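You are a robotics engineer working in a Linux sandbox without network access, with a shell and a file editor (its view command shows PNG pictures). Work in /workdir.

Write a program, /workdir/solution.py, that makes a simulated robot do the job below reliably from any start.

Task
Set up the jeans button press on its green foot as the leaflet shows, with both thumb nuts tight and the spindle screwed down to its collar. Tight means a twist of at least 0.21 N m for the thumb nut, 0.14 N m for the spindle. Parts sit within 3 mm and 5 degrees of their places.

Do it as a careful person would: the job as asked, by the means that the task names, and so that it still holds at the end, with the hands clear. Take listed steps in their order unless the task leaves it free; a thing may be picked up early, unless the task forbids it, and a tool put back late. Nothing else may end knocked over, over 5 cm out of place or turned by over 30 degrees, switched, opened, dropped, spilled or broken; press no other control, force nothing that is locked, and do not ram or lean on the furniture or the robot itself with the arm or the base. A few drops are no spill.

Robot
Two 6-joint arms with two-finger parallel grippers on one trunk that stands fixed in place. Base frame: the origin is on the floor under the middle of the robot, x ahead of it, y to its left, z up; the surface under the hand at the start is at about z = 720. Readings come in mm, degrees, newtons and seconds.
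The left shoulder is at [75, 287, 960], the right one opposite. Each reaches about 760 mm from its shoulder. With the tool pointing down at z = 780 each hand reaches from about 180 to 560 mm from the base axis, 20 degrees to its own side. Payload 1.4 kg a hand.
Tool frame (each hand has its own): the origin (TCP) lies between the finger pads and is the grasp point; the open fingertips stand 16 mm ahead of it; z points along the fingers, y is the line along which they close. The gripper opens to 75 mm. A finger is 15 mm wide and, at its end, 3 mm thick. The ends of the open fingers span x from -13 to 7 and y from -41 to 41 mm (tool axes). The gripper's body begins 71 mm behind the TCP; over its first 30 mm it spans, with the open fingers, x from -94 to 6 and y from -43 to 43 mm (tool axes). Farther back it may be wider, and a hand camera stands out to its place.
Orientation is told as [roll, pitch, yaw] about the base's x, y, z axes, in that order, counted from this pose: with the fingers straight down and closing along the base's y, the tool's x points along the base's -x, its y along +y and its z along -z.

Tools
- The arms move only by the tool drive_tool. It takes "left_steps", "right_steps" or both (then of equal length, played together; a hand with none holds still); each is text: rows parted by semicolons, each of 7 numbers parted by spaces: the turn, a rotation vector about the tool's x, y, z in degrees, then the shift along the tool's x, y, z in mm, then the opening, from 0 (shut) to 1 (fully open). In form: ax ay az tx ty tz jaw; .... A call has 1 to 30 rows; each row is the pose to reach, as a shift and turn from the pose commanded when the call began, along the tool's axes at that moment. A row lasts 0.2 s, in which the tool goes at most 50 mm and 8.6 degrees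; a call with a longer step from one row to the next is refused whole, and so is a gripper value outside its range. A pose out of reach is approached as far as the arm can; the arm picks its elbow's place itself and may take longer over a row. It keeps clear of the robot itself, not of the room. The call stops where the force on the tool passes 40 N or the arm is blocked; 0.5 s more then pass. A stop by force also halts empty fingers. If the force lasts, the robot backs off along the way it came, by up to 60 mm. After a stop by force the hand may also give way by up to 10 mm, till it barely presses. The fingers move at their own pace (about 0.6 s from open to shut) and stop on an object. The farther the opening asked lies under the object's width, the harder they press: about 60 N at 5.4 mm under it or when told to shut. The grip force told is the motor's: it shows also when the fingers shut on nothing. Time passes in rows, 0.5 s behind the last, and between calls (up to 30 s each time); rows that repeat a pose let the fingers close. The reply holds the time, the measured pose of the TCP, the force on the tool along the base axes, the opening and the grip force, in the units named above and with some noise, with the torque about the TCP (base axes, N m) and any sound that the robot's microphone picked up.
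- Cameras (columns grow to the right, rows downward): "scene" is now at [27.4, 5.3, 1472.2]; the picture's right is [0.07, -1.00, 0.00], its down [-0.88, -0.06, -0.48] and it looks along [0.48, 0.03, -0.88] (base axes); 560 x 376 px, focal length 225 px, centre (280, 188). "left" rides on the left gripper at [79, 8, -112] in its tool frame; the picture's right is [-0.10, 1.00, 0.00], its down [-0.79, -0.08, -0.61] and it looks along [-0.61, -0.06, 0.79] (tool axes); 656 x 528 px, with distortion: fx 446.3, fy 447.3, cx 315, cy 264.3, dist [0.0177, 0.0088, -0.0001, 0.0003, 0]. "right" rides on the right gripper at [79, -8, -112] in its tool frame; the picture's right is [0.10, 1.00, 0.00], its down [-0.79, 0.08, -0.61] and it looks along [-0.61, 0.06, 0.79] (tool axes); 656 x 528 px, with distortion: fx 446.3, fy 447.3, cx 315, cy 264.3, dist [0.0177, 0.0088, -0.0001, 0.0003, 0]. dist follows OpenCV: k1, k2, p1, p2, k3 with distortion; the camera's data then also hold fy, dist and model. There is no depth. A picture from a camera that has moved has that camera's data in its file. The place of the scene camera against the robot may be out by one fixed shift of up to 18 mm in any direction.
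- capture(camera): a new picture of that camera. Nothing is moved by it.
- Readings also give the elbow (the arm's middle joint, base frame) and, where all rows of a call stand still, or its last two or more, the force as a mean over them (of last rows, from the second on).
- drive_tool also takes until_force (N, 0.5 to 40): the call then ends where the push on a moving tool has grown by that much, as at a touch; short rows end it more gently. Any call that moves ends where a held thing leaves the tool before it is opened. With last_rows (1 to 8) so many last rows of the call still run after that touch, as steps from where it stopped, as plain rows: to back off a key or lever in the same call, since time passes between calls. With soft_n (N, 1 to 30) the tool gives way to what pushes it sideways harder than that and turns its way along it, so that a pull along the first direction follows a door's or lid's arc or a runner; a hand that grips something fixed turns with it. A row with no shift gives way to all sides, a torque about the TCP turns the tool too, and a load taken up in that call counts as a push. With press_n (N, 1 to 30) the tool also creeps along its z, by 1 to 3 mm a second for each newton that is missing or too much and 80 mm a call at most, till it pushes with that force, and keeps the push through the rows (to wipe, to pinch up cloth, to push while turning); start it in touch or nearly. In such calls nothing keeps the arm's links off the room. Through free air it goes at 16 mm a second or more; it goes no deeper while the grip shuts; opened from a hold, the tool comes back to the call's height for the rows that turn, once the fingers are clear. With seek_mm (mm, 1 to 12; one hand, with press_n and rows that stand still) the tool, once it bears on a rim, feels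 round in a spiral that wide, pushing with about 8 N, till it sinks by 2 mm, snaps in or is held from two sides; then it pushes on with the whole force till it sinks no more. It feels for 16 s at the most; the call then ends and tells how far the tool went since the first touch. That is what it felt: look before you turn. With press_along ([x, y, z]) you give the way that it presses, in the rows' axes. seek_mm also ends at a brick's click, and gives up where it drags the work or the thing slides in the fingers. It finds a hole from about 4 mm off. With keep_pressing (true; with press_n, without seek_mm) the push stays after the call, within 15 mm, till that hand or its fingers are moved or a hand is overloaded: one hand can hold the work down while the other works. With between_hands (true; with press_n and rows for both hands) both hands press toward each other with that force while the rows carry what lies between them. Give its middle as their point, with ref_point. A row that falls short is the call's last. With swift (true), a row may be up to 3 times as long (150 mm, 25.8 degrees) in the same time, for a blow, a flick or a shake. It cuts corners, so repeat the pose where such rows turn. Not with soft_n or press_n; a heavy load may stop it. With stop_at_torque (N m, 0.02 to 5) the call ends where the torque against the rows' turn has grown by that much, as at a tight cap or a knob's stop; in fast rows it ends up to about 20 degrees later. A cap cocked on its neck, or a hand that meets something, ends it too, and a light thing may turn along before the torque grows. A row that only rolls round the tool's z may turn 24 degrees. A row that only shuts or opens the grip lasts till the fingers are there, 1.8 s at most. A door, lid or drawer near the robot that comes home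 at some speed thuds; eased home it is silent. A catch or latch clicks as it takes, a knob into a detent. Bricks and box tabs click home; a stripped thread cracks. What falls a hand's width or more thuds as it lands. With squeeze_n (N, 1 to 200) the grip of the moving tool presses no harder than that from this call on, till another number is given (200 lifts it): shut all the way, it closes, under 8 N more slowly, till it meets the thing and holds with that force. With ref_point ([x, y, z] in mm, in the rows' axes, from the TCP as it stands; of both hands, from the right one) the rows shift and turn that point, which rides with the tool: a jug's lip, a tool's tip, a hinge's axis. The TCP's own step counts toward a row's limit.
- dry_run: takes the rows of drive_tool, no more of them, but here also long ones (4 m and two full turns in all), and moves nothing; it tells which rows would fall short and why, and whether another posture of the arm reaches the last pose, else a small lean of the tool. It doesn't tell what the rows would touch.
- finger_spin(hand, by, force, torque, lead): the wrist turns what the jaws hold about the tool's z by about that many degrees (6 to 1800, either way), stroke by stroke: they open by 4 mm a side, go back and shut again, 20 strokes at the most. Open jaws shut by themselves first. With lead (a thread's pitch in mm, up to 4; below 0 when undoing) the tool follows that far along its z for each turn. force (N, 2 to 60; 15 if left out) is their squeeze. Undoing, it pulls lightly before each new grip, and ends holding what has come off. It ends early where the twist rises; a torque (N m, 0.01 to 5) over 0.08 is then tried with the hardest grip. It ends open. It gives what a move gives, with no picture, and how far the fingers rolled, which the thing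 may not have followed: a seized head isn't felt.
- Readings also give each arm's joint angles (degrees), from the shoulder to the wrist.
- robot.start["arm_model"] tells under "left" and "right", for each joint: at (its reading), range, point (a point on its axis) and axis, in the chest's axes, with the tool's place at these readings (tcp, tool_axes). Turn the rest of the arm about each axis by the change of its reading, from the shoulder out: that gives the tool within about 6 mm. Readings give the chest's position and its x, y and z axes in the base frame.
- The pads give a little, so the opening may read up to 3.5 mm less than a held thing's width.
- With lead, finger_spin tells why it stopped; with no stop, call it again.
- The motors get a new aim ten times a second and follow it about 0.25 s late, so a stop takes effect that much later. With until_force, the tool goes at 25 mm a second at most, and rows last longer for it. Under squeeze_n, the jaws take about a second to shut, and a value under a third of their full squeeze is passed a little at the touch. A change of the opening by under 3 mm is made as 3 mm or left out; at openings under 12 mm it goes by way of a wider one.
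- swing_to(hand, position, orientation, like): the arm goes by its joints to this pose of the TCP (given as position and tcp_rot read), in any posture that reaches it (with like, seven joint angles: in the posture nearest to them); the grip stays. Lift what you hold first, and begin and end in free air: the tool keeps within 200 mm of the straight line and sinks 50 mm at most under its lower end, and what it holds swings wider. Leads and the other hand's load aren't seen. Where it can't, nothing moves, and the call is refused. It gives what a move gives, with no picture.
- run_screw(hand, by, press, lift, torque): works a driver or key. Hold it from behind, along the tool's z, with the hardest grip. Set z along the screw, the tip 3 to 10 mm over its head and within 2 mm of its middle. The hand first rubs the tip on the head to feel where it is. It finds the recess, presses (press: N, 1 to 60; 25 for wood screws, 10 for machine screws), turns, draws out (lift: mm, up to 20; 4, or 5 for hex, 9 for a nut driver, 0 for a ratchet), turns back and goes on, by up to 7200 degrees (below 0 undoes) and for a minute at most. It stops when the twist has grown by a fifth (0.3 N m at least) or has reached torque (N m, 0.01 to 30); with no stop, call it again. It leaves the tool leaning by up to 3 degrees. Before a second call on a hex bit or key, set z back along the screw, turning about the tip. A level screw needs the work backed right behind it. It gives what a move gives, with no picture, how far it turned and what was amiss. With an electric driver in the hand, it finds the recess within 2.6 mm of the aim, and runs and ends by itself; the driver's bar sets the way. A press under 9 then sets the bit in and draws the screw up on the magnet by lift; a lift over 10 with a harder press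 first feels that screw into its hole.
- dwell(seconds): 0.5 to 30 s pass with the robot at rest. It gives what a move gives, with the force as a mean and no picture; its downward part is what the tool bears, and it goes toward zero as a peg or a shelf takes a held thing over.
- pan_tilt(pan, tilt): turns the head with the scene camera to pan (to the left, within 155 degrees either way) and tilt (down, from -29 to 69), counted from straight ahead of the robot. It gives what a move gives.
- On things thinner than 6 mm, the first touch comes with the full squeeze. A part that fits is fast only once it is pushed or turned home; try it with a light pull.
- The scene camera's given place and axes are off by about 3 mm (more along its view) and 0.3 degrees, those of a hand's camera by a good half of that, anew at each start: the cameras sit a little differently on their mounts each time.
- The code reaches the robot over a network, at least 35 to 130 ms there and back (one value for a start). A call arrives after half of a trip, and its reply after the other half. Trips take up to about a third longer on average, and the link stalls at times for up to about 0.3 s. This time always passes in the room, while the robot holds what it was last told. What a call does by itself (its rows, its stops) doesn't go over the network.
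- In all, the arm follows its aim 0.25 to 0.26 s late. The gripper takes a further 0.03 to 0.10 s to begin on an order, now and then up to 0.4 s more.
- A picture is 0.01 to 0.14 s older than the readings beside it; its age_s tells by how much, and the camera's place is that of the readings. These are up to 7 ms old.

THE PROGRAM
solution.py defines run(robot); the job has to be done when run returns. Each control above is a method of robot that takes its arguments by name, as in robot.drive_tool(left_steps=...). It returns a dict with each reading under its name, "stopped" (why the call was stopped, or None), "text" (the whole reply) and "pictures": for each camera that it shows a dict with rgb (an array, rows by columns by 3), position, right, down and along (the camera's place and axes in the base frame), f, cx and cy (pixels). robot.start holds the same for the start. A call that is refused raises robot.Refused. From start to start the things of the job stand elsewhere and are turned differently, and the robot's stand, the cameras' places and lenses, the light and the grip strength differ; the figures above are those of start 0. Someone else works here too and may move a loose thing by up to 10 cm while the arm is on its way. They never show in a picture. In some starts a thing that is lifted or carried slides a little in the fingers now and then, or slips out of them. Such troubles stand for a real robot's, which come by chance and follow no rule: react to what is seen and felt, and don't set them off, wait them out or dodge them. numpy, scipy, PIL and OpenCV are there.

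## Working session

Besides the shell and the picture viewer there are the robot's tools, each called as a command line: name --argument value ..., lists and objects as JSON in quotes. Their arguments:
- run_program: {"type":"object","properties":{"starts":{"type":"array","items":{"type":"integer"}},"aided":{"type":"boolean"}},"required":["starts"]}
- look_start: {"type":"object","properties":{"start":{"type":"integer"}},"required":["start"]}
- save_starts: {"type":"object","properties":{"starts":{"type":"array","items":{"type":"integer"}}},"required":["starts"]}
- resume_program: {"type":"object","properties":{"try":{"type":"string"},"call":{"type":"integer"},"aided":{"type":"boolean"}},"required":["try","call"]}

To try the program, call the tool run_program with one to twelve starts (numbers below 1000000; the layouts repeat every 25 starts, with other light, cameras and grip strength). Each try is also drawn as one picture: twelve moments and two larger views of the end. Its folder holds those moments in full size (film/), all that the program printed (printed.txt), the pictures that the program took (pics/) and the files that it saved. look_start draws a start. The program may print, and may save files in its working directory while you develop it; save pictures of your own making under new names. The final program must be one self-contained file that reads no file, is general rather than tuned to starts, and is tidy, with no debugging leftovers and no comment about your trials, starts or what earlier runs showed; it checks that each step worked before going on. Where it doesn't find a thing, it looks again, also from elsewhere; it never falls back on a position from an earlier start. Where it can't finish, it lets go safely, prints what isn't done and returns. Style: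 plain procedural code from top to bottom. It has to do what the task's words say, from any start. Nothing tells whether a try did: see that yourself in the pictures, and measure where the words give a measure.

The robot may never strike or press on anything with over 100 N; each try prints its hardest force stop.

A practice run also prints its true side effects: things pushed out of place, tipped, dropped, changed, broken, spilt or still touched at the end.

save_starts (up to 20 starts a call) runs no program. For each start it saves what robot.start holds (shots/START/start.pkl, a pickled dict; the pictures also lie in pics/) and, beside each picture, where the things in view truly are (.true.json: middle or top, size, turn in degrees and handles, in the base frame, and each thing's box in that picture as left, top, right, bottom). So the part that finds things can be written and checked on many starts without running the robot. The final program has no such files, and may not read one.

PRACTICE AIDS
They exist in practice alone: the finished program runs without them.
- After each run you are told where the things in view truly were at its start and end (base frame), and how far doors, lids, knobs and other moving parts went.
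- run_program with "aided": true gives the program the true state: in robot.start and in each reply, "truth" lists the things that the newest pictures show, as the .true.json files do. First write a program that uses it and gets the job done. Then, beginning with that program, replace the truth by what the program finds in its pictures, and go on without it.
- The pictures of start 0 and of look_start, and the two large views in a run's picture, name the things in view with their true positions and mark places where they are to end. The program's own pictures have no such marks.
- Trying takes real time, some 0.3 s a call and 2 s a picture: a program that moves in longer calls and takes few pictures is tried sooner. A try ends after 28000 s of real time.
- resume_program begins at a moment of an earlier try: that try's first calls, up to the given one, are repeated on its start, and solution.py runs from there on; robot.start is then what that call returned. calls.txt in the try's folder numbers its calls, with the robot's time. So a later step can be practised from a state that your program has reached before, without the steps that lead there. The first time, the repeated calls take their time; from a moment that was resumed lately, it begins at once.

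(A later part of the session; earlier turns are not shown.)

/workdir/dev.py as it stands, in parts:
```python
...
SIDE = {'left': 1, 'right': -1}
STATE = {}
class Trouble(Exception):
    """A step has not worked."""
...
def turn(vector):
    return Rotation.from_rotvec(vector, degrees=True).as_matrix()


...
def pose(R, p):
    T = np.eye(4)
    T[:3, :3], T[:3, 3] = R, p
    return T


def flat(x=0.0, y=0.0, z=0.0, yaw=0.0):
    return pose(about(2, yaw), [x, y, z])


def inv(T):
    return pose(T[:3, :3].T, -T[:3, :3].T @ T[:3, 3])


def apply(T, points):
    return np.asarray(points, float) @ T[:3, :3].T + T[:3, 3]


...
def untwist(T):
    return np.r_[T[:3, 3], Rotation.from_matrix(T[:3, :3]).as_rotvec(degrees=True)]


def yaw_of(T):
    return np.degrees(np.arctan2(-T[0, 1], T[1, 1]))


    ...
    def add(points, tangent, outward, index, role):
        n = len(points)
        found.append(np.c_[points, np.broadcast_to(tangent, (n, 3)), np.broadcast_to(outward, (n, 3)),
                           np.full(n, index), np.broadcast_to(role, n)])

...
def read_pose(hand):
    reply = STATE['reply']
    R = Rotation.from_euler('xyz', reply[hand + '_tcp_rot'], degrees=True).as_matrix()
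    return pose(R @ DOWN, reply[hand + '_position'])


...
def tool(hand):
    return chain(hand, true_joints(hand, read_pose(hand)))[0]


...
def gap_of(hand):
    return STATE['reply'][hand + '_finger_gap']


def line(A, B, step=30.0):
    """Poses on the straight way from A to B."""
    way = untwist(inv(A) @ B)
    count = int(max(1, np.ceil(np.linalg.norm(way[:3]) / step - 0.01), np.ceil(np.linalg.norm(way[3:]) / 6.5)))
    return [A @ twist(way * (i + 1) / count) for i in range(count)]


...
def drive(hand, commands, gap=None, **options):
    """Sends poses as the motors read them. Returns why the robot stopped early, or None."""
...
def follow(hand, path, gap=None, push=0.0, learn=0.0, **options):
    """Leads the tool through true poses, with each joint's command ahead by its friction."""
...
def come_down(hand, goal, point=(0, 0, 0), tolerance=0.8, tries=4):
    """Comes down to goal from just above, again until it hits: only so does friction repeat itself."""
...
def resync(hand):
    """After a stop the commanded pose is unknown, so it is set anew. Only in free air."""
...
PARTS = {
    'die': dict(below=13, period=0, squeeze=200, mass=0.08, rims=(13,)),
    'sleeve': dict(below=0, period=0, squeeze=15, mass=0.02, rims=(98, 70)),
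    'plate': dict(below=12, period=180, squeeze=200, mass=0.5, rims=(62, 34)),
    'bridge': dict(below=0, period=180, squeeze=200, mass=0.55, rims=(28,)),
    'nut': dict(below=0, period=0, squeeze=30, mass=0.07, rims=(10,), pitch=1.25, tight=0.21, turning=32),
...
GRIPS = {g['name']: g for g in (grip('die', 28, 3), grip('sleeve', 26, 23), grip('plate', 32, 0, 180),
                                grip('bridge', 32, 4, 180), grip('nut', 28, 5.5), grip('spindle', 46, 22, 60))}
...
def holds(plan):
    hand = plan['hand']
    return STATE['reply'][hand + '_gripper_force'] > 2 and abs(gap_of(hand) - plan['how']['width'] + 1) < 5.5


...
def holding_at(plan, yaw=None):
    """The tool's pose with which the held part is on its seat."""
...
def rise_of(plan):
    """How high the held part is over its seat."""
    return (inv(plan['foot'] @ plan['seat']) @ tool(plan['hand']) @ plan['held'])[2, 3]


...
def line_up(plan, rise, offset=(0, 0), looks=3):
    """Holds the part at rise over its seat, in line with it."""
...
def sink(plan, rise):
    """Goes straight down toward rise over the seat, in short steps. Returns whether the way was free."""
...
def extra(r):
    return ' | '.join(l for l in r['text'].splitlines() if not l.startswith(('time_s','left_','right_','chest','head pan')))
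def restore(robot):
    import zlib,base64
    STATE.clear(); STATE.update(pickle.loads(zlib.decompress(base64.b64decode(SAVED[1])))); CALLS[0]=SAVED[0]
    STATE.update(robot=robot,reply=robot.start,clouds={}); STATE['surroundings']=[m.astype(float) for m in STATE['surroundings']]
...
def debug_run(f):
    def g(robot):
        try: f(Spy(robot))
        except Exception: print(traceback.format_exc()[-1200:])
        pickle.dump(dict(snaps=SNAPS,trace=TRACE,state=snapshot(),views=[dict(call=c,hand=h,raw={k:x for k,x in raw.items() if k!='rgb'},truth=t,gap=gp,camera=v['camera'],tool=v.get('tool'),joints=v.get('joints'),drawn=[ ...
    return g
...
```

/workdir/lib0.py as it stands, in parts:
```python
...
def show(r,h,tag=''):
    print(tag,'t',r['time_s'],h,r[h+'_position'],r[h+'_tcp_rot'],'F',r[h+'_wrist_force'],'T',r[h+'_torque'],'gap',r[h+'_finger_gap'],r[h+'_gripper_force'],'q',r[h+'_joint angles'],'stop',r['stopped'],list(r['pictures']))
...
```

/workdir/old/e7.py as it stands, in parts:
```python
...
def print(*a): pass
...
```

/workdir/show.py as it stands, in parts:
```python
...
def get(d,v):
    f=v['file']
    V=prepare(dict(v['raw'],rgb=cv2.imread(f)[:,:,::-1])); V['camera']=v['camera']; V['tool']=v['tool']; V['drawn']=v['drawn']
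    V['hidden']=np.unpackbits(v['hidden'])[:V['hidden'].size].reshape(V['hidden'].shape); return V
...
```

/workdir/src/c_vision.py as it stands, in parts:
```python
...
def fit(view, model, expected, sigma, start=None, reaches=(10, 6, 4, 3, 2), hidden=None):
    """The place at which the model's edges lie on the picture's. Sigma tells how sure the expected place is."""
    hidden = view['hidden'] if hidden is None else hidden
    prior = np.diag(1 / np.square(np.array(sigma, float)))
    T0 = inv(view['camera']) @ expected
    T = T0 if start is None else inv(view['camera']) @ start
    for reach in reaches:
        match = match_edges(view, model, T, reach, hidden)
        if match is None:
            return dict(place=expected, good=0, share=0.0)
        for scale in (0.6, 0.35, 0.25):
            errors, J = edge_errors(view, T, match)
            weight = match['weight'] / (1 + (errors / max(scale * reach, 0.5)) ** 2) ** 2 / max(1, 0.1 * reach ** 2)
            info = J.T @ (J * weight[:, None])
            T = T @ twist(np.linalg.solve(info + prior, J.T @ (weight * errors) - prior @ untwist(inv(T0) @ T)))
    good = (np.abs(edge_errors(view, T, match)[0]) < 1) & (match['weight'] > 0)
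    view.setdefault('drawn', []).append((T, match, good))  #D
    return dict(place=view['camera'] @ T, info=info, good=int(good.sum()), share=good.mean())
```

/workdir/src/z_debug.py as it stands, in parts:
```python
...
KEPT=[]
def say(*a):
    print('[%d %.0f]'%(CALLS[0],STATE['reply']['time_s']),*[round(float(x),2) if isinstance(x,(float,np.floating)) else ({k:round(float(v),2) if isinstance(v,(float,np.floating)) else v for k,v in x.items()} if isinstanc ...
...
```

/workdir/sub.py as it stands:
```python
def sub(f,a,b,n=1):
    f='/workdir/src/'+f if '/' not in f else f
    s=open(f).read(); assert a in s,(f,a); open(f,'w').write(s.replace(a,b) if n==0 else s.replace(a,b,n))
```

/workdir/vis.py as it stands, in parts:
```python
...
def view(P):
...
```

```bash
cd /workdir && cat src/k_screw.py src/l_run.py src/z_debug.py build.py show.py sub.py; cat x9.py
```

```text
# ---------------------------------------------------------------- screwing

STROKE_GAP = 14.0


def arc(plan, start, end, rise, pitch=0.0):
    """Tool poses that turn about the thread's axis from one yaw to another."""
    yaws = np.linspace(start, end, int(np.ceil(abs(end - start) / 7.5)) + 1)[1:]
    return [flat(z=rise + pitch * (yaw - start) / 360) @ holding_at(plan, yaw) for yaw in yaws]


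def turn_through(plan, start, end, rise, push=0.0):
    """Turns the held part clockwise along its thread. Returns the twist that the wrist reads at the end."""
    stopped = follow(plan['hand'], arc(plan, start, end, rise, PARTS[plan['name']]['pitch']), push=push)
    if stopped or not holds(plan):
        raise Trouble(stopped or 'it has slipped out of the fingers')
    return STATE['reply'][plan['hand'] + '_torque'][2]


def start_thread(plan):
    """Sets the held part on its thread and turns it till a light pull doesn't take it off. Returns its rise."""
    hand, rim = plan['hand'], PARTS[plan['name']]['rims'][0]
    first, last = stroke_range(hand, plan['how'], foot_place() @ plan['seat'], plan['tilt'], rim + 5, press_things())
    plan['seat_yaw'] = first
    bring(plan, rim + 4)
    for offset in PROBES[:14]:
        line_up(plan, rim + 4, offset, 2)
        sink(plan, -5)
        turn_through(plan, first, last, rise_of(plan), push=4)
        rise = rise_of(plan)
        rep(plan, 'turned')  #D
        follow(hand, line(tool(hand), flat(z=8) @ tool(hand), 2))
        rep(plan, 'pulled')  #D
        measure(plan, 0.5)
        if rise_of(plan) < min(rise + 4.5, rim + 2):
            rise = rise_of(plan) - 1
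            let_go(plan, STROKE_GAP)
            return rise
        move(hand, flat(z=rim + 12) @ holding_at(plan, last))
        glide(hand, arc(plan, last, first, rim + 12))
    raise Trouble('its thread does not take')


def plan_strokes(name, seat, busy):
    """The hand and tilt that give the longest strokes."""
    how, options = GRIPS[name], []
    for hand in SIDE:
        for tilt in TILTS:
            first, last = stroke_range(hand, how, foot_place() @ seat, tilt, PARTS[name]['rims'][0] + 5, press_things())
            span = (first - last) // how['period'] * how['period'] if how['period'] else first - last
            middle = (first + last) / 2
            options.append((min(span, 200) - abs(tilt - 15) + 15 * (hand == busy), hand, tilt, middle + span / 2, middle - span / 2))
    _, hand, tilt, first, last = max(options)
    if first == last:
        raise Trouble('no hand can turn it')
    say('strokes', hand, tilt, first, last)  #D
    return dict(name=name, how=how, hand=hand, tilt=tilt, seat=seat, foot=foot_place(), seat_yaw=first,
                first=first, last=last, held=inv(grip_pose(how, flat(), 0, tilt)))


def screw_down(name, seat, rise, busy):
    """Turns a part that sits on its thread, stroke by stroke, until it is down and tight.

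    The fingers' squeeze limits the twist, as they slip. It is raised until the wrist reads enough."""
    plan, part = plan_strokes(name, seat, busy), PARTS[name]
    hand, first, last = plan['hand'], plan['first'], plan['last']
    if hand != busy:
        park(busy)
    travel(hand, flat(z=rise + 25) @ holding_at(plan), plan['how']['width'] + STROKE_GAP)
    advance = part['pitch'] * (first - last) / 360
    squeeze, idle, unseen, spent = part['turning'], [0.1], 0, 0.0
    start = rise = rise_seen(plan, rise)
    move(hand, flat(z=rise) @ holding_at(plan), step=8)
    while spent < start + 6 + 6 * advance:
        STATE['plan'] = plan
        set_fingers(hand, 0, squeeze)
        near = rise < advance + 1
        yaws = np.linspace(first, last, int((first - last) / 30) + 2 if near else 2)
        for a, b in zip(yaws, yaws[1:]):
            wrench = turn_through(plan, a, b, max(rise - advance * (first - a) / (first - last), 0))
            say('  twist', wrench, 'squeeze', squeeze, STATE['reply'][hand + '_gripper_force'], 'gap', gap_of(hand), 'rise', rise, rise_of(plan))  #D
            if near and wrench > np.median(idle) + part['tight'] + 0.08:
                let_go(plan, STROKE_GAP)
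                if rise_seen(plan, 0) > 1.6:
                    raise Trouble('it is tight before it is down')
                return
        if not near:
            idle.append(wrench)
        elif wrench > np.median(idle) + 0.5 * part['tight'] or spent > start + 1.5:
            squeeze *= 1.3
        set_fingers(hand, plan['how']['width'] + STROKE_GAP)
        STATE['plan'] = None
        rise, spent, unseen = max(rise - advance, 0), spent + advance, unseen + 1
        glide(hand, arc(plan, last, first, rise))
        if unseen > 3 or (unseen > 1 and rise < 3):
            rise, unseen = rise_seen(plan, rise), 0
    raise Trouble('it turns without getting tight')


# ---------------------------------------------------------------- the job

STEPS = [('die', flat(z=FOOT_TOP)), ('sleeve', flat(-POST_X, 0, FOOT_TOP)), ('sleeve', flat(POST_X, 0, FOOT_TOP)),
         ('plate', flat(z=FOOT_TOP + 36)), ('bridge', flat(z=POST_TOP)), ('nut', flat(-POST_X, 0, POST_TOP + 18)),
         ('nut', flat(POST_X, 0, POST_TOP + 18)), ('spindle', flat(z=POST_TOP + 26))]


def start_state(robot):
    STATE.clear()
    STATE.update({'robot': robot, 'reply': robot.start, 'errors': np.zeros(28), 'foot views': [], 'head shift': flat(),
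                  'head': None, 'adrift': set(SIDE), 'clouds': {}, 'fitted': [], 'loose': [], 'set down': [],
                  'plan': None})
    STATE['command'] = {hand: read_pose(hand) for hand in SIDE}
    STATE['mount'] = {hand: inv(read_pose(hand)) @ camera_pose(robot.start['pictures'][hand]) for hand in SIDE}
    STATE['gap'] = {hand: FULL_GAP for hand in SIDE}
    STATE['load'] = {hand: 0.0 for hand in SIDE}
    STATE['bias'] = {hand: np.zeros(6) for hand in SIDE}


def recover():
    """After a trouble, fingers that hold nothing firmly open and rise."""
    plan = STATE['plan']
    if plan and not (holds(plan) and 'seat' in plan and STATE['load'][plan['hand']]):
        let_go(plan, 8)


def fit_part(name, seat):
    """Tries until the part is on its seat."""
    for attempt in range(5):
        try:
            plan = STATE['plan'] or take(name, seat, attempt)
            if 'pitch' in PARTS[name]:
                screw_down(name, seat, start_thread(plan), plan['hand'])
            else:
                put_on(plan)
            STATE['fitted'].append((name, seat))
            return
        except Trouble as trouble:
            print('The %s: %s.' % (name, trouble))
            say('TROUBLE', name, trouble, truth(name))  #D
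            recover()
    raise Trouble('the %s is not in its place' % name)


def run(robot):
    start_state(robot)
    find_foot()
    for name, seat in STEPS:
        fit_part(name, seat)
    for hand in SIDE:
        park(hand)
    say('DONE')  #D

import pickle, time
np.set_printoptions(precision=1, suppress=True, linewidth=220)
def drawn(view, scale=1, last=9):
    im=np.clip(view['rgb'][:,:,::-1],0,255).astype(np.uint8); im=cv2.resize(im,None,fx=scale,fy=scale,interpolation=cv2.INTER_CUBIC)
    cs,_=cv2.findContours(cv2.resize(view['hidden'],None,fx=scale,fy=scale),cv2.RETR_LIST,cv2.CHAIN_APPROX_NONE); cv2.drawContours(im,cs,-1,(255,128,0),1)
    for T,M,good in view.get('drawn',[])[-last:]:
        uv=(project(view,apply(T,M['points']))+.5)*scale-.5
        for p,g in zip(uv,good): cv2.circle(im,tuple(int(round(x)) for x in p),1,(0,255,255) if g else (255,0,255),-1)
    return im[::-1,::-1].copy()
import copy, traceback
KEPT=[]
def say(*a):
    print('[%d %.0f]'%(CALLS[0],STATE['reply']['time_s']),*[round(float(x),2) if isinstance(x,(float,np.floating)) else ({k:round(float(v),2) if isinstance(v,(float,np.floating)) else v for k,v in x.items()} if isinstance(x,dict) else x) for x in a])
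SNAPS={}; CALLS=[0]; TRACE=[]; TRUTH=[None]; RAW=[None]
def trace(hand,options):
    r=STATE['reply']; TRACE.append(dict(call=CALLS[0],hand=hand,cmd=STATE['command'][hand].copy(),read=read_pose(hand),tool=tool(hand),options=options,F=r[hand+'_wrist_force'],T=r[hand+'_torque'],gap=gap_of(hand),grip=r[hand+'_gripper_force'],stopped=r['stopped'],t=r['time_s'],text=extra(r)))
    if 'sound' in r['text'] or 'heard' in r['text']: say('   SOUND',extra(r))
def rep(plan, tag):
    h = plan['hand']; r = STATE['reply']
    say(tag, 'rise', rise_of(plan), 'xy', (tool(h) @ plan['held'])[:2, 3] - (plan['foot'] @ plan['seat'])[:2, 3], 'lag', lag(h), 'T', r[h + '_torque'][2], 'F', r[h + '_wrist_force'][2], 'gap', gap_of(h), r[h + '_gripper_force'])
def extra(r):
    return ' | '.join(l for l in r['text'].splitlines() if not l.startswith(('time_s','left_','right_','chest','head pan')))
def restore(robot):
    import zlib,base64
    STATE.clear(); STATE.update(pickle.loads(zlib.decompress(base64.b64decode(SAVED[1])))); CALLS[0]=SAVED[0]
    STATE.update(robot=robot,reply=robot.start,clouds={}); STATE['surroundings']=[m.astype(float) for m in STATE['surroundings']]
def truth(name):
    return [(t['centre'],t['yaw'],t.get('tilt')) for t in TRUTH[0] or [] if name in t['name']]
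def keep(hand,view):
    KEPT.append((CALLS[0],hand,view,RAW[0],TRUTH[0],gap_of(hand) if hand in SIDE else 0))
class Spy:
    def __init__(s,r): s.r=r; s.start=r.start; s.Refused=r.Refused
    def __getattr__(s,n):
        def f(**k):
            SNAPS[CALLS[0]]=pickle.dumps({a:v for a,v in STATE.items() if a not in('robot','reply','clouds','surroundings')})
            out=getattr(s.r,n)(**k); CALLS[0]+=1
            if n=='capture': RAW[0]=out['pictures'][k['camera']]; TRUTH[0]=out.get('truth')
            return out
        return f
def snapshot():
    return copy.deepcopy({k:v for k,v in STATE.items() if k not in('robot','reply','clouds')})
def debug_run(f):
    def g(robot):
        try: f(Spy(robot))
        except Exception: print(traceback.format_exc()[-1200:])
        pickle.dump(dict(snaps=SNAPS,trace=TRACE,state=snapshot(),views=[dict(call=c,hand=h,raw={k:x for k,x in raw.items() if k!='rgb'},truth=t,gap=gp,camera=v['camera'],tool=v.get('tool'),joints=v.get('joints'),drawn=[(T,dict(points=M['points'].astype(np.float32)),g) for T,M,g in v.get('drawn',[])],hidden=np.packbits(v['hidden'])) for c,h,v,raw,t,gp in KEPT]),open('log.pkl','wb'))
    return g
run=debug_run(run)
import glob,sys,re,pickle,zlib,base64
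def source(final=False,extra=(),saved=''):
    fs=sorted(glob.glob('/workdir/src/[a-y]_*.py')); t=''.join(open(f).read() for f in fs)
    if final: t=''.join(l for l in t.splitlines(True) if not l.rstrip().endswith('#D'))
    else: t+=open('/workdir/src/z_debug.py').read()+saved+''.join(open(e).read() for e in extra)
    return t
if __name__=='__main__':
    final='final' in sys.argv; saved=''
    for a in sys.argv[1:]:
        if a.startswith('at='):
            run,call=a[3:].split(':'); d=(glob.glob('/workdir/runs/'+run)+sorted(glob.glob('/workdir/runs/'+run+'*')))[0]; L=pickle.load(open(d+'/log.pkl','rb'))
            S=L.get('snaps',{}).get(int(call)); S=pickle.loads(S) if S else L['state']
            S['surroundings']=[m.clip(0,255).astype('uint8') for m in L['state']['surroundings']]
            saved='\nSAVED=(%s,%r)\n'%(call,base64.b64encode(zlib.compress(pickle.dumps(S))))
    t=source(final,[a for a in sys.argv[1:] if a.endswith('.py')],saved)
    open('/workdir/solution.py','w').write(t); open('/workdir/dev.py','w').write(source()); compile(t,'s','exec'); print(len(t.splitlines()),'lines')
from dev import *
import sys,glob,os
def load(run):
    d=glob.glob('/workdir/runs/'+run+'*')[0] if not os.path.isdir('/workdir/runs/'+run) else '/workdir/runs/'+run
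    L=pickle.load(open(d+'/log.pkl','rb'))
    fs=sorted([f for f in glob.glob(d+'/pics/*.png') if not os.path.basename(f).startswith('000_')],key=lambda f:int(os.path.basename(f).split('_')[0]))
    for v,f in zip(L['views'],fs[-len(L['views']):]): v['file']=f
    return d,L
def get(d,v):
    f=v['file']
    V=prepare(dict(v['raw'],rgb=cv2.imread(f)[:,:,::-1])); V['camera']=v['camera']; V['tool']=v['tool']; V['drawn']=v['drawn']
    V['hidden']=np.unpackbits(v['hidden'])[:V['hidden'].size].reshape(V['hidden'].shape); return V
if __name__=='__main__':
    d,L=load(sys.argv[1]); ims=[]
    for c in sys.argv[2:]:
        v=min(L['views'],key=lambda v:abs(v['call']-int(c))); im=drawn(get(d,v))
        im=im[110:528,70:590].copy() if v['hand']!='scene' else cv2.resize(im[::-1,::-1],(520,418))
        cv2.putText(im,str(v['call']),(5,20),0,0.7,(0,0,255),2); ims.append(im)
    n=3 if len(ims)>4 or len(ims)==3 else 2
    while len(ims)%n: ims.append(ims[0]*0)
    cv2.imwrite('/workdir/v/a.png',np.vstack([np.hstack(ims[i:i+n]) for i in range(0,len(ims),n)]))
def sub(f,a,b,n=1):
    f='/workdir/src/'+f if '/' not in f else f
    s=open(f).read(); assert a in s,(f,a); open(f,'w').write(s.replace(a,b) if n==0 else s.replace(a,b,n))
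def run(robot):
    restore(robot); STATE['plan']=None
    fit_part(*STEPS[7])
    for hand in SIDE: park(hand)
run=debug_run(run)
```

```bash
cd /workdir && python3 - <<'E'
from sub import sub
sub('z_debug.py',"""    print('[%d %.0f]'%(CALLS[0],STATE['reply']['time_s']),*[""","""    print('[%d %.0f]'%(CALLS[0],STATE['reply']['time_s']),*[""")
s=open('src/z_debug.py').read()
s=s.replace("else x) for x in a])","else x) for x in a],file=DEBUG)")
s=s.replace("KEPT=[]","KEPT=[]; DEBUG=open('debug.txt','a',buffering=1) if __name__!='dev' else None")
s=s.replace("""    KEPT.append((CALLS[0],hand,view,RAW[0],TRUTH[0],gap_of(hand) if hand in SIDE else 0))""",
"""    KEPT.append(dict(call=CALLS[0],hand=hand,raw={k:x for k,x in RAW[0].items() if k!='rgb'},truth=TRUTH[0],gap=gap_of(hand) if hand in SIDE else 0,camera=view['camera'],tool=view.get('tool'),joints=view.get('joints'),drawn=view.setdefault('drawn',[]),hidden=zlib.compress(np.packbits(view['hidden']).tobytes())))""")
i=s.index("views=[dict(call=c"); j=s.index(",open('log.pkl'")
s=s[:i]+"views=KEPT)"+s[j:]
s=s.replace("import pickle, time","import pickle, time, zlib")
s=s.replace("except Exception: print(traceback.format_exc()[-1200:])","except Exception: print(traceback.format_exc()[-1200:]); say(traceback.format_exc()[-1200:])")
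open('src/z_debug.py','w').write(s)
sub('c_vision.py',"append((T, match, good))  #D","append((T, dict(points=match['points'].astype(np.float16)), good))  #D")
sub('/workdir/show.py',"np.unpackbits(v['hidden'])","np.unpackbits(np.frombuffer(zlib.decompress(v['hidden']),np.uint8) if isinstance(v['hidden'],bytes) else v['hidden'])")
E
grep -n "^\[3[4-9]" runs/028_start0/printed.txt | cut -c1-200 | head -40; cat x8.py | head -40
```

```text
9:[36 55]   foot right 0.91 558 [ 0.7 -1.3 -0.6  0.2 -0.2 -0.2]
10:[39 59]   foot right 0.84 537 [-0.1 -0.5  1.   0.2 -0.1 -0.1]
186:[340 432]   in hand plate 0.81 85 [-0.2 -0.   0.  -0.  -0.1  0. ] y 0.8
187:[340 432]   press 0.66 133 [-0.4 -0.1 -0.8  0.  -0.  -0. ]
188:[345 436]   press 0.76 159 [-0.4 -0.1  1.2 -0.   0.   0. ]
189:[345 436]   seen plate 0.75 120 [-0.7  0.7 -0.6  0.8  0.3 -0.2] TRUE [([416.0, 50.0, 779.0], 90.0, 0)]
190:[347 440] survey bridge 0.81 [243.  13.] nut 0.93 [ 286. -248.] nut 0.91 [ 365. -262.] full b 0.89 [ 419. -140.] plate  0.73 [423. 348.]
191:[347 440] plan {'ease': 0.55, 'name': 'bridge', 'hand': 'left', 'tilt': 10, 'yaw': 288.0, 'seat_yaw': 270.87}
192:[351 447]   locate bridge 0.84 0.81 254 [246.1  10.3 721.4] [-3.6 -1.6  1.4  0.  -0.   0.8]
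193:[354 450]   locate bridge 0.84 0.81 196 [245.4  10.8 721.1] [ 0.7  0.5 -0.2  0.1  0.1  0.2]
194:[356 453]     down 0 [-0.9  0.  -1. ] 0.51
195:[357 454]   gripped 32.0 59.8 [ 0.4 -0.3  0.8 -0.3  0.1  0.7]
196:[360 457]   in hand bridge 0.68 153 [-0.  -0.3 -0.8 -0.2 -0.1 -0.1] y 0.5
197:[363 461]   in hand bridge 0.72 160 [-0.  -0.  -0.1 -0.1  0.1 -0. ] y 0.5
198:[363 461]   press 0.84 76 [ 0.3 -0.6 -0.5  0.1  0.1  0.1]
199:[366 467]     down 2 [-0.1 -0.8 -1.6] 0.27
200:[368 468]   in hand bridge 0.68 148 [ 0.  -0.   0.1 -0.1  0.1  0. ] y 0.6
201:[368 468]   press 1.0 41 [-0.  -0.3  0.1  0.   0.   0. ]
202:[368 468]    lined [-0.4 -0.6 -1.7]
203:[370 470]   blocked at 29.39 behind 7.96 [-0.4 -0.3] [4.0, -5.0, 3.6]
204:[373 476]     down 2 [0.6 1.3 0.1] 0.26
205:[375 477]   in hand bridge 0.78 171 [ 0.1  0.  -0.1  0.  -0.1 -0. ] y 0.5
206:[375 477]   press 1.0 43 [-0.3  0.3  0.2 -0.   0.   0.1]
207:[375 477]    lined [ 0.7  1.7 -0.3]
208:[378 482]     down 2 [ 0.5 -1.7  1.5] 0.53
209:[380 483]   in hand bridge 0.67 147 [-0.1 -0.   0.  -0.1 -0.2 -0. ] y 0.5
210:[380 483]   press 1.0 40 [-0.5  1.   0.2 -0.   0.  -0.1]
211:[380 483]    lined [ 1.7 -1.1  1.5]
212:[383 489]     down 2 [-1.3  0.7 -0.9] 0.59
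213:[385 490]   in hand bridge 0.68 150 [ 0.1 -0.   0.   0.   0.1 -0. ] y 0.6
214:[385 490]   press 1.0 42 [-0.2 -0.5  0.3  0.   0.  -0. ]
215:[385 490]    lined [-1.9  1.1 -1.2]
216:[387 492]   blocked at 29.24 behind 7.65 [-1.  1.] [3.8, -3.9, 2.5]
217:[390 497]     down 2 [ 0.3 -0.8  3.3] 0.48
218:[392 498]   in hand bridge 0.67 149 [ 0.  -0.  -0.  -0.1 -0.1 -0. ] y 0.6
219:[392 498]   press 1.0 41 [ 0.4  0.2 -0.4  0.  -0.  -0. ]
220:[392 498]    lined [ 0.5 -1.1  3.6]
221:[395 504]     down 2 [0.1 0.4 1.1] 0.39
222:[397 505]   in hand bridge 0.7 153 [ 0.  -0.  -0.  -0.   0.1 -0. ] y 0.6
223:[397 505]   press 1.0 41 [ 0.4 -0.3 -0.2  0.  -0.   0.1]
def arc(plan, start, end, rise, step=7.0, pitch=0.0):
    yaws = np.linspace(start, end, int(np.ceil(abs(end - start) / step)) + 1)[1:]
    return [flat(z=rise + pitch * (yaw - start) / 360) @ holding_at(dict(plan, seat_yaw=yaw)) for yaw in yaws]

def rep(plan, tag):
    h=plan['hand']; r=STATE['reply']
    say(tag,'rise',rise_of(plan),'xy',(tool(h)@plan['held'])[:2,3]-(plan['foot']@plan['seat'])[:2,3],'lag',lag(h),'T',r[h+'_torque'][2],'F',r[h+'_wrist_force'][2],'gap',gap_of(h),r[h+'_gripper_force'],r['stopped'] or '')

def seen_rise(plan, rise):
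    view=look(plan['hand'])
    seat=plan['foot']@plan['seat']
    f=fit(view,MODELS[plan['name']],flat(z=rise)@seat,[1.5,1.5,3,0.2,0.2,0.01],reaches=(10,8,6,4,3,2))
    say('   seen',(inv(seat)@f['place'])[:3,3],f['share'],[t for t in truth('thumb nut') if t[0][2]>800])
    return (inv(seat)@f['place'])[2,3]

def run(robot):
    restore(robot); STATE['adrift']=set(SIDE)
    name='nut'; seat=flat(-POST_X,0,POST_TOP+18)
    plan = dict(take(name, foot_place() @ seat, 15), name=name, seat=seat); STATE['plan']=plan
    hand=plan['hand']
    bring(plan, 14)
    line_up(plan, 14)
    sink(plan, 2); rep(plan,'set')
    a,b=stroke_range(hand,name,foot_place()@seat,plan['tilt'],15,press_things())
    a=plan['seat_yaw']; rise=7
    for k in range(10):
        follow(hand, arc(plan,a,b,rise,pitch=2),push=4*(k==0)); rep(plan,'turned')
        set_fingers(hand,40)
        rise=seen_rise(plan,rise-1)
        follow(hand, arc(plan,b,a,rise,step=8),learn=0.5)
        set_fingers(hand,0,12)
run=debug_run(run)
```

```bash
cd /workdir && cat > x10.py <<'E'
def tip_of(plan):
    return apply(plan['held'], [0, 0, -PARTS[plan['name']]['below']])

def state(plan):
    T=inv(plan['foot']@plan['seat'])@tool(plan['hand'])@plan['held']
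    return np.r_[apply(T,[0,0,-PARTS[plan['name']]['below']])[:2],T[2,3],untwist(T@flat(yaw=-180*round(yaw_of(T)/180)))[3:]]

def stir(plan, depth, radius, wobble=0.0, wiggle=0.0, turns=3, per=10):
    hand=plan['hand']; base=flat(z=-depth)@STATE['command'][hand]
    centre=flat(*apply(read_pose(hand),tip_of(plan)))
    n=turns*per; rows=[]
    for k in range(1,n+1):
        a=2*np.pi*k/per; s=min(k/(0.4*n),1,(n-k)/(0.3*n))
        w=np.array([np.cos(a),np.sin(a),0])
        D=pose(turn(s*wobble*np.cross([0,0,1],w)+[0,0,s*wiggle*np.sin(a*2.3)]),s*radius*w)
        rows.append(centre@D@inv(centre)@base)
    return drive(hand,line(STATE['command'][hand],base,2.5)+rows)

def trial(plan,rim,tag,offset,yaw,act):
    hand=plan['hand']
    line_up(plan,rim+5,(0,0),1)
    seat=plan['foot']@plan['seat']
    goal=flat(*offset,rim+3)@seat@flat(yaw=yaw)@inv(seat)@holding_at(plan)
    come_down(hand,goal,tip_of(plan),0.8,2)
    a=state(plan); t=STATE['reply']['time_s']
    stopped=act(rise_of(plan)-rim)
    b=state(plan); txt=extra(STATE['reply'])[:150]
    drive(hand,line(STATE['command'][hand],flat(z=-4)@STATE['command'][hand],2.5))
    c=state(plan)
    print(tag,'IN ' if c[2]<rim-5 else 'out',a[[0,1,5]],b,c[2].round(1),round(STATE['reply']['time_s']-t),stopped or '',txt if 'seek' in tag else '')
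    if not holds(plan): raise Trouble('lost')
    follow(hand,line(tool(hand),flat(z=rim+14-rise_of(plan))@tool(hand),3))
    if 'seek' in tag: STATE['adrift'].add(hand)
    resync(hand)

def seek(plan,h,mm,n):
    hand=plan['hand']
    drive(hand,line(STATE['command'][hand],flat(z=-h)@STATE['command'][hand],2.5))
    down=STATE['command'][hand][:3,:3].T@[0,0,-1]
    return drive(hand,[STATE['command'][hand]]*3,press_n=n,seek_mm=mm,press_along=down.tolist())

def run(robot):
    restore(robot); plan=STATE['plan']; plan.setdefault('how',GRIPS['bridge']); STATE.setdefault('set down',[])
    rim=29.5
    cases=[((2,0),0.6),((0,-2),-0.6),((-1.5,1.5),0.0),((0,2.5),0.8)]
    for tag,act in [('stir6',lambda h:stir(plan,h+4,6,0,1.5)),('stir12',lambda h:stir(plan,h+4,12,0,2)),('wob',lambda h:stir(plan,h+4,6,4,2)),('seek8',lambda h:seek(plan,h,8,10))]:
        for offset,yaw in cases: trial(plan,rim,tag,offset,yaw,act)
run=debug_run(run)
E
python3 build.py x10.py at=028_start0:363
```

```text
1680 lines
```

resume_program --try "028_start0" --call 363 --aided true

```text
start 0: the program ran to its end; ended at 805 s after 161 calls; force stops 0; side effects: press bridge is still touched; picture: runs/032_start0/film.png
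truly, at the start (base frame, mm): cup die middle [437.0, -98.0, 756.0], turned -97.0 degrees; punch plate middle [431.0, 342.0, 743.0], turned -79.0 degrees; bridge middle [257.0, 10.0, 733.0], turned 108.0 degrees; spring sleeve middle [541.0, 149.0, 738.0], turned 28.0 degrees; spring sleeve middle [396.0, 216.0, 738.0], turned -64.0 degrees; thumb nut middle [375.0, -266.0, 728.0], turned -21.0 degrees; thumb nut middle [299.0, -253.0, 728.0], turned 111.0 degrees; spindle middle [426.0, -183.0, 765.0], turned -97.0 degrees; die block middle [431.0, -143.0, 738.0], turned -97.0 degrees; scrap tray middle [417.0, -425.0, 737.0], turned -90.0 degrees; plate rest middle [431.0, 342.0, 731.0], turned -79.0 degrees
truly, at the end (base frame, mm): punch plate middle [416.0, 50.0, 779.0], turned 90.0 degrees; bridge middle [414.0, 53.0, 862.0], turned 90.0 degrees; thumb nut middle [375.0, -266.0, 728.0], turned -21.0 degrees; thumb nut middle [299.0, -253.0, 728.0], turned 111.0 degrees; spindle middle [425.0, -182.0, 765.0], turned -97.0 degrees; die block middle [430.0, -143.0, 738.0], turned -97.0 degrees; plate rest middle [430.0, 341.0, 731.0], turned -79.0 degrees; leaflet middle [752.0, 8.0, 853.0], turned -85.0 degrees; scrap tray middle [417.0, -425.0, 737.0], turned -90.0 degrees; clamp nut middle [407.0, -650.0, 869.0], turned -90.0 degrees; grader lid middle [407.0, -650.0, 844.0], turned -90.0 degrees; red sieve middle [407.0, -650.0, 822.0], turned -90.0 degrees; cracked sieve middle [407.0, -650.0, 801.0], turned -90.0 degrees
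stir6 out [-0.2 -2.5  0.7] [ 1.1 -7.5 30.  -1.8  0.3  1.2] 29.8 9  
stir6 out [-1.3 -0.3 -0.3] [-3.3 -3.3 29.  -1.2  0.  -0.1] 28.9 9  
stir6 IN  [2.1 1.  0.1] [ 2.5 -0.4 16.9 -0.9 -0.4  0.1] 16.6 9  
stir6 IN  [ 1.8 -1.3  1. ] [ 3.6 -2.5 16.9 -0.1 -0.3  1. ] 15.7 9  
stir12 IN  [-0.1 -2.3  0.7] [ 0.9 -1.2 21.6 -0.1 -0.3  0.9] 19.3 9  
stir12 out [-2.2  0.3 -0.4] [-3.1 -2.5 29.4 -0.8  0.6 -0.3] 28.9 9  
stir12 out [ 2.4  1.  -0.3] [ 4.2 -4.1 29.5 -1.4 -0.3  0.3] 29.2 9  
stir12 IN  [ 2.5 -0.4  0.3] [ 1.1 -1.6 25.3 -1.1 -0.3  0.2] 23.8 9  
wob out [ 0.8 -2.1  1. ] [-0.8 -4.9 30.5 -1.3 -0.7  1.4] 30.1 9  
wob out [-1.4  0.3 -0.8] [-3.5  0.1 30.8 -0.1  0.  -0.9] 30.2 9  
wob IN  [ 2.3  2.3 -0.1] [ 0.9 -0.1 25.4 -0.6 -0.5 -0.1] 22.4 9  
wob IN  [ 2.4 -1.1  0.8] [ 2.5 -1.8 22.1 -0.7 -1.2  0.9] 19.4 9  
seek8 IN  [-0.4 -2.3  0.6] [-2.1  0.2 24.8 -4.7  2.3  1.7] 24.5 20  left joints allow a turn about the tool's z of: [60.0, -180.0] | the left tool went since the first touch: [-0.3, 2.3, -3.9]
seek8 IN  [-2.5  0.5 -0.9] [ 0.6 -2.7 22.9 -0.6 -2.9 -2.1] 22.5 18 stopped in row 3 (left hand): it sank and bears again, or is held from two sides; the commanded pose is now the measured one left joints allow a turn about the tool's z of: [60.0, -180.0] | the left tool went since the first touch: [1.7, 0.6, -6.9] | stopped in row 3 (left h
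seek8 IN  [ 1.  -1.1 -0.2] [ 2.9 -1.7 -2.6 -3.7  2.6 -0. ] -2.9 22  left joints allow a turn about the tool's z of: [60.0, -180.0] | the left tool went since the first touch: [0.3, 1.2, 0.0]
seek8 IN  [3.6 1.1 0.4] [ 1.6 -1.8  0.6  0.8 -1.6  0.3] 0.2 13 stopped in row 3 (left hand): it sank and bears again, or is held from two sides; the commanded pose is now the measured one left joints allow a turn about the tool's z of: [60.0, -180.0] | the left tool went since the first touch: [3.1, -1.3, -27.9] | stopped in row 3 (left
```

```bash
cd /workdir
cat > x11.py <<'E'
def tip_of(plan):
    return apply(plan['held'], [0, 0, -PARTS[plan['name']]['below']])

def state(plan):
    T=inv(plan['foot']@plan['seat'])@tool(plan['hand'])@plan['held']
    return np.r_[apply(T,[0,0,-PARTS[plan['name']]['below']])[:2],T[2,3],untwist(T@flat(yaw=-(180*round(yaw_of(T)/180) if PARTS[plan['name']]['period'] else yaw_of(T))))[3:]]

def trial(plan,rim,offset,yaw,mm,n):
    hand=plan['hand']
    line_up(plan,rim+5,(0,0),1)
    seat=plan['foot']@plan['seat']
    goal=flat(*offset,rim+3)@seat@flat(yaw=yaw)@inv(seat)@holding_at(plan)
    come_down(hand,goal,tip_of(plan),0.8,2)
    a=state(plan); t=STATE['reply']['time_s']
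    drive(hand,line(STATE['command'][hand],flat(z=rim-2-rise_of(plan))@STATE['command'][hand],2.5))
    down=STATE['command'][hand][:3,:3].T@[0,0,-1]
    stopped=drive(hand,[STATE['command'][hand]]*3,press_n=n,seek_mm=mm,press_along=down.tolist())
    b=state(plan); txt=[l for l in STATE['reply']['text'].splitlines() if 'since' in l]; t=STATE['reply']['time_s']-t
    STATE['adrift'].add(hand); resync(hand); r=rise_of(plan)
    follow(hand,[flat(z=b[2]-1)@holding_at(plan)])
    c=state(plan)
    sink(plan,max(min(rim-14,c[2]-6),-8))
    d=state(plan)
    print(mm,n,'IN ' if d[2]<rim-8 else 'out',a[[0,1,5]],b,round(r-b[2],1),c[2:],d[2].round(1),round(t),(stopped or '')[29:70],txt[0][-19:] if txt else '')
    if not holds(plan): raise Trouble('lost')
    follow(hand,line(tool(hand),flat(z=rim+14-rise_of(plan))@tool(hand),3))

def trials(plan,rim,variants,count):
    rng=np.random.default_rng(1)
    for k in range(count):
        for mm,n in variants:
            a=rng.uniform(0,6.28); trial(plan,rim,rng.uniform(1.5,3)*np.array([np.cos(a),np.sin(a)]),rng.normal()*0.5,mm,n)
E
cat > x12.py <<'E'
def run(robot):
    restore(robot); plan=STATE['plan']; plan.setdefault('how',GRIPS['bridge']); STATE.setdefault('set down',[])
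    trials(plan,29.5,[(5,8),(8,8),(12,8),(8,4)],5)
run=debug_run(run)
E
python3 build.py x11.py x12.py at=028_start0:363
```

```text
1668 lines
```

resume_program --try "028_start0" --call 363 --aided true

```text
start 0: the program ran to its end; ended at 1065 s after 254 calls; force stops 0; side effects: press bridge is still touched; picture: runs/033_start0/film.png
truly, at the start (base frame, mm): cup die middle [437.0, -98.0, 756.0], turned -97.0 degrees; punch plate middle [431.0, 342.0, 743.0], turned -79.0 degrees; bridge middle [257.0, 10.0, 733.0], turned 108.0 degrees; spring sleeve middle [541.0, 149.0, 738.0], turned 28.0 degrees; spring sleeve middle [396.0, 216.0, 738.0], turned -64.0 degrees; thumb nut middle [375.0, -266.0, 728.0], turned -21.0 degrees; thumb nut middle [299.0, -253.0, 728.0], turned 111.0 degrees; spindle middle [426.0, -183.0, 765.0], turned -97.0 degrees; die block middle [431.0, -143.0, 738.0], turned -97.0 degrees; scrap tray middle [417.0, -425.0, 737.0], turned -90.0 degrees; plate rest middle [431.0, 342.0, 731.0], turned -79.0 degrees
truly, at the end (base frame, mm): punch plate middle [416.0, 50.0, 779.0], turned 90.0 degrees; bridge middle [423.0, 46.0, 866.0], turned 90.0 degrees; thumb nut middle [375.0, -266.0, 728.0], turned -21.0 degrees; thumb nut middle [299.0, -253.0, 728.0], turned 111.0 degrees; spindle middle [425.0, -182.0, 765.0], turned -97.0 degrees; die block middle [430.0, -143.0, 738.0], turned -97.0 degrees; plate rest middle [430.0, 341.0, 731.0], turned -79.0 degrees; leaflet middle [752.0, 8.0, 853.0], turned -85.0 degrees; scrap tray middle [417.0, -425.0, 737.0], turned -90.0 degrees; clamp nut middle [407.0, -650.0, 869.0], turned -90.0 degrees; grader lid middle [407.0, -650.0, 844.0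], turned -90.0 degrees; red sieve middle [407.0, -650.0, 822.0], turned -90.0 degrees; cracked sieve middle [407.0, -650.0, 801.0], turned -90.0 degrees
6  2.1 24.1 -1.9  5.3 -1.4] 1.2 [21.4 -0.1  0.2  0.1] 21.5 18  h: [1.6, 2.7, -4.5]
8 8 out [-0.9 -1.4  0.4] [-3.4 -1.1 27.2 -0.7  1.6  0.2] 1.6 [30.4 -0.8  0.8 -0.2] 30.0 18  : [0.5, -0.5, -0.4]
12 8 out [-1.2 -0.4  0.2] [ 0.4 -1.6 27.2 -3.7  4.   0.7] 1.3 [31.4 -0.8  0.7  0.1] 31.4 18  : [-0.8, 2.4, -0.4]
8 4 IN  [ 3.1 -2.5  0.6] [ 2.8 -2.3 -0.3 -3.4  1.6  0.2] 0.4 [-0.2 -0.2 -0.1  0.1] -0.5 20  : [-1.0, -0.1, 0.9]
5 8 IN  [ 2.6  0.7 -0.1] [ 1.3 -1.6 -2.6 -1.7  2.6 -0. ] 1.7 [ 1.4 -0.2  0.6  0.2] 1.2 20  h: [1.0, 0.3, -0.3]
8 8 out [-1.4  1.2  0.3] [ 1.   1.5 26.6 -5.1  5.6 -0.1] 1.3 [32.2 -0.3  1.3 -0.3] 31.8 19  : [-2.3, 2.6, -1.0]
12 8 IN  [ 1.6  0.  -0.1] [ 2.2 -2.8 -2.9 -2.5  3.9 -0.1] 1.4 [ 1.4 -0.3  0.6  0.2] 1.3 20  h: [0.3, 0.3, -0.7]
8 4 IN  [ 4.4 -0.3  0.7] [ 1.1 -1.1 -1.4 -0.4 -0.1  0.7] 0.0 [-0.6 -0.5  0.1  0.3] -1.1 12  it sank and bears again, or is held from  [1.5, -1.3, -29.9]
5 8 out [-1.5 -0.6 -0.4] [-0.7 -2.6 27.2 -3.4  5.7 -1.1] 1.3 [32.5 -0.9  1.7 -0.2] 31.7 18   [-0.5, -0.6, -0.8]
8 8 out [ 1.4  0.7 -0.3] [-1.4 -1.6 27.  -7.4  7.2 -2.1] 1.4 [33.3 -0.8  1.9 -0.3] 32.8 18  : [-1.7, 1.2, -0.7]
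12 8 out [ 0.9 -2.1 -0.4] [-0.9 -3.2 22.  -4.1  6.  -2.4] 0.2 [22.5 -0.4  1.1 -0.1] 22.1 14  it sank and bears again, or is held from : [-0.7, 2.2, -6.8]
8 4 out [-2.3  2.   0.5] [-10.4   2.9  27.3  -5.7   5.4  -0.7] 0.4 [31.3 -1.   1.8 -0.9] 31.0 19   [-1.5, -4.8, -0.9]
5 8 out [-1.4  0.8  0.1] [-6.5 -2.1 25.9 -2.7 10.  -3.4] 2.7 [36.2 -1.3  3.  -1.3] 35.5 19  : [-1.6, 2.6, -2.5]
8 8 out [-2.2  0.4 -0.3] [-1.5 -0.5 21.7 -0.   3.2 -0.2] 0.0 [23.6 -0.3  1.  -0.4] 22.8 5  it sank and bears again, or is held from h: [0.8, 1.0, -6.0]
12 8 IN  [3.  1.6 0.2] [ 0.1 -0.3  0.8  0.3  3.2 -0.1] -0.0 [ 4.2  0.1  1.4 -0.4] 3.6 7  it sank and bears again, or is held from h: [0.7, 0.1, -9.0]
8 4 out [ 0.5  4.4 -0.1] [-4.   3.3 27.3 -4.6  4.2 -1.2] 0.2 [30.9 -0.6  1.1 -0.3] 30.4 18   [-0.1, -1.0, -0.8]
5 8 IN  [-1.3  0.   0.4] [-0.9 -0.6  0.9  0.9  1.8  0. ] -0.0 [ 3.3 -0.2  1.1 -0.2] 2.4 5  it sank and bears again, or is held from : [0.6, -0.1, -7.6]
8 8 IN  [ 1.8 -1.2 -0.6] [-1.4  0.5 -1.6  2.1  4.4  0. ] -0.1 [ 2.8 -0.1  1.3 -0.1] 2.0 20  it sank and bears again, or is held from : [-0.4, 0.4, -2.7]
12 8 IN  [ 1.6 -2.4  0.5] [-1.2  0.3 -1.9  4.2  5.   0.2] 0.1 [ 2.7  0.1  1.6 -0.1] 1.7 18  it sank and bears again, or is held from : [-0.4, 0.4, -2.7]
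8 4 out [-2.1 -1.7 -0.2] [-6.5 -3.9 28.1 -2.9  4.5 -0.8] 0.3 [32.4 -1.1  0.7 -0.3] 31.4 19  : [1.0, -0.5, -0.7]
```

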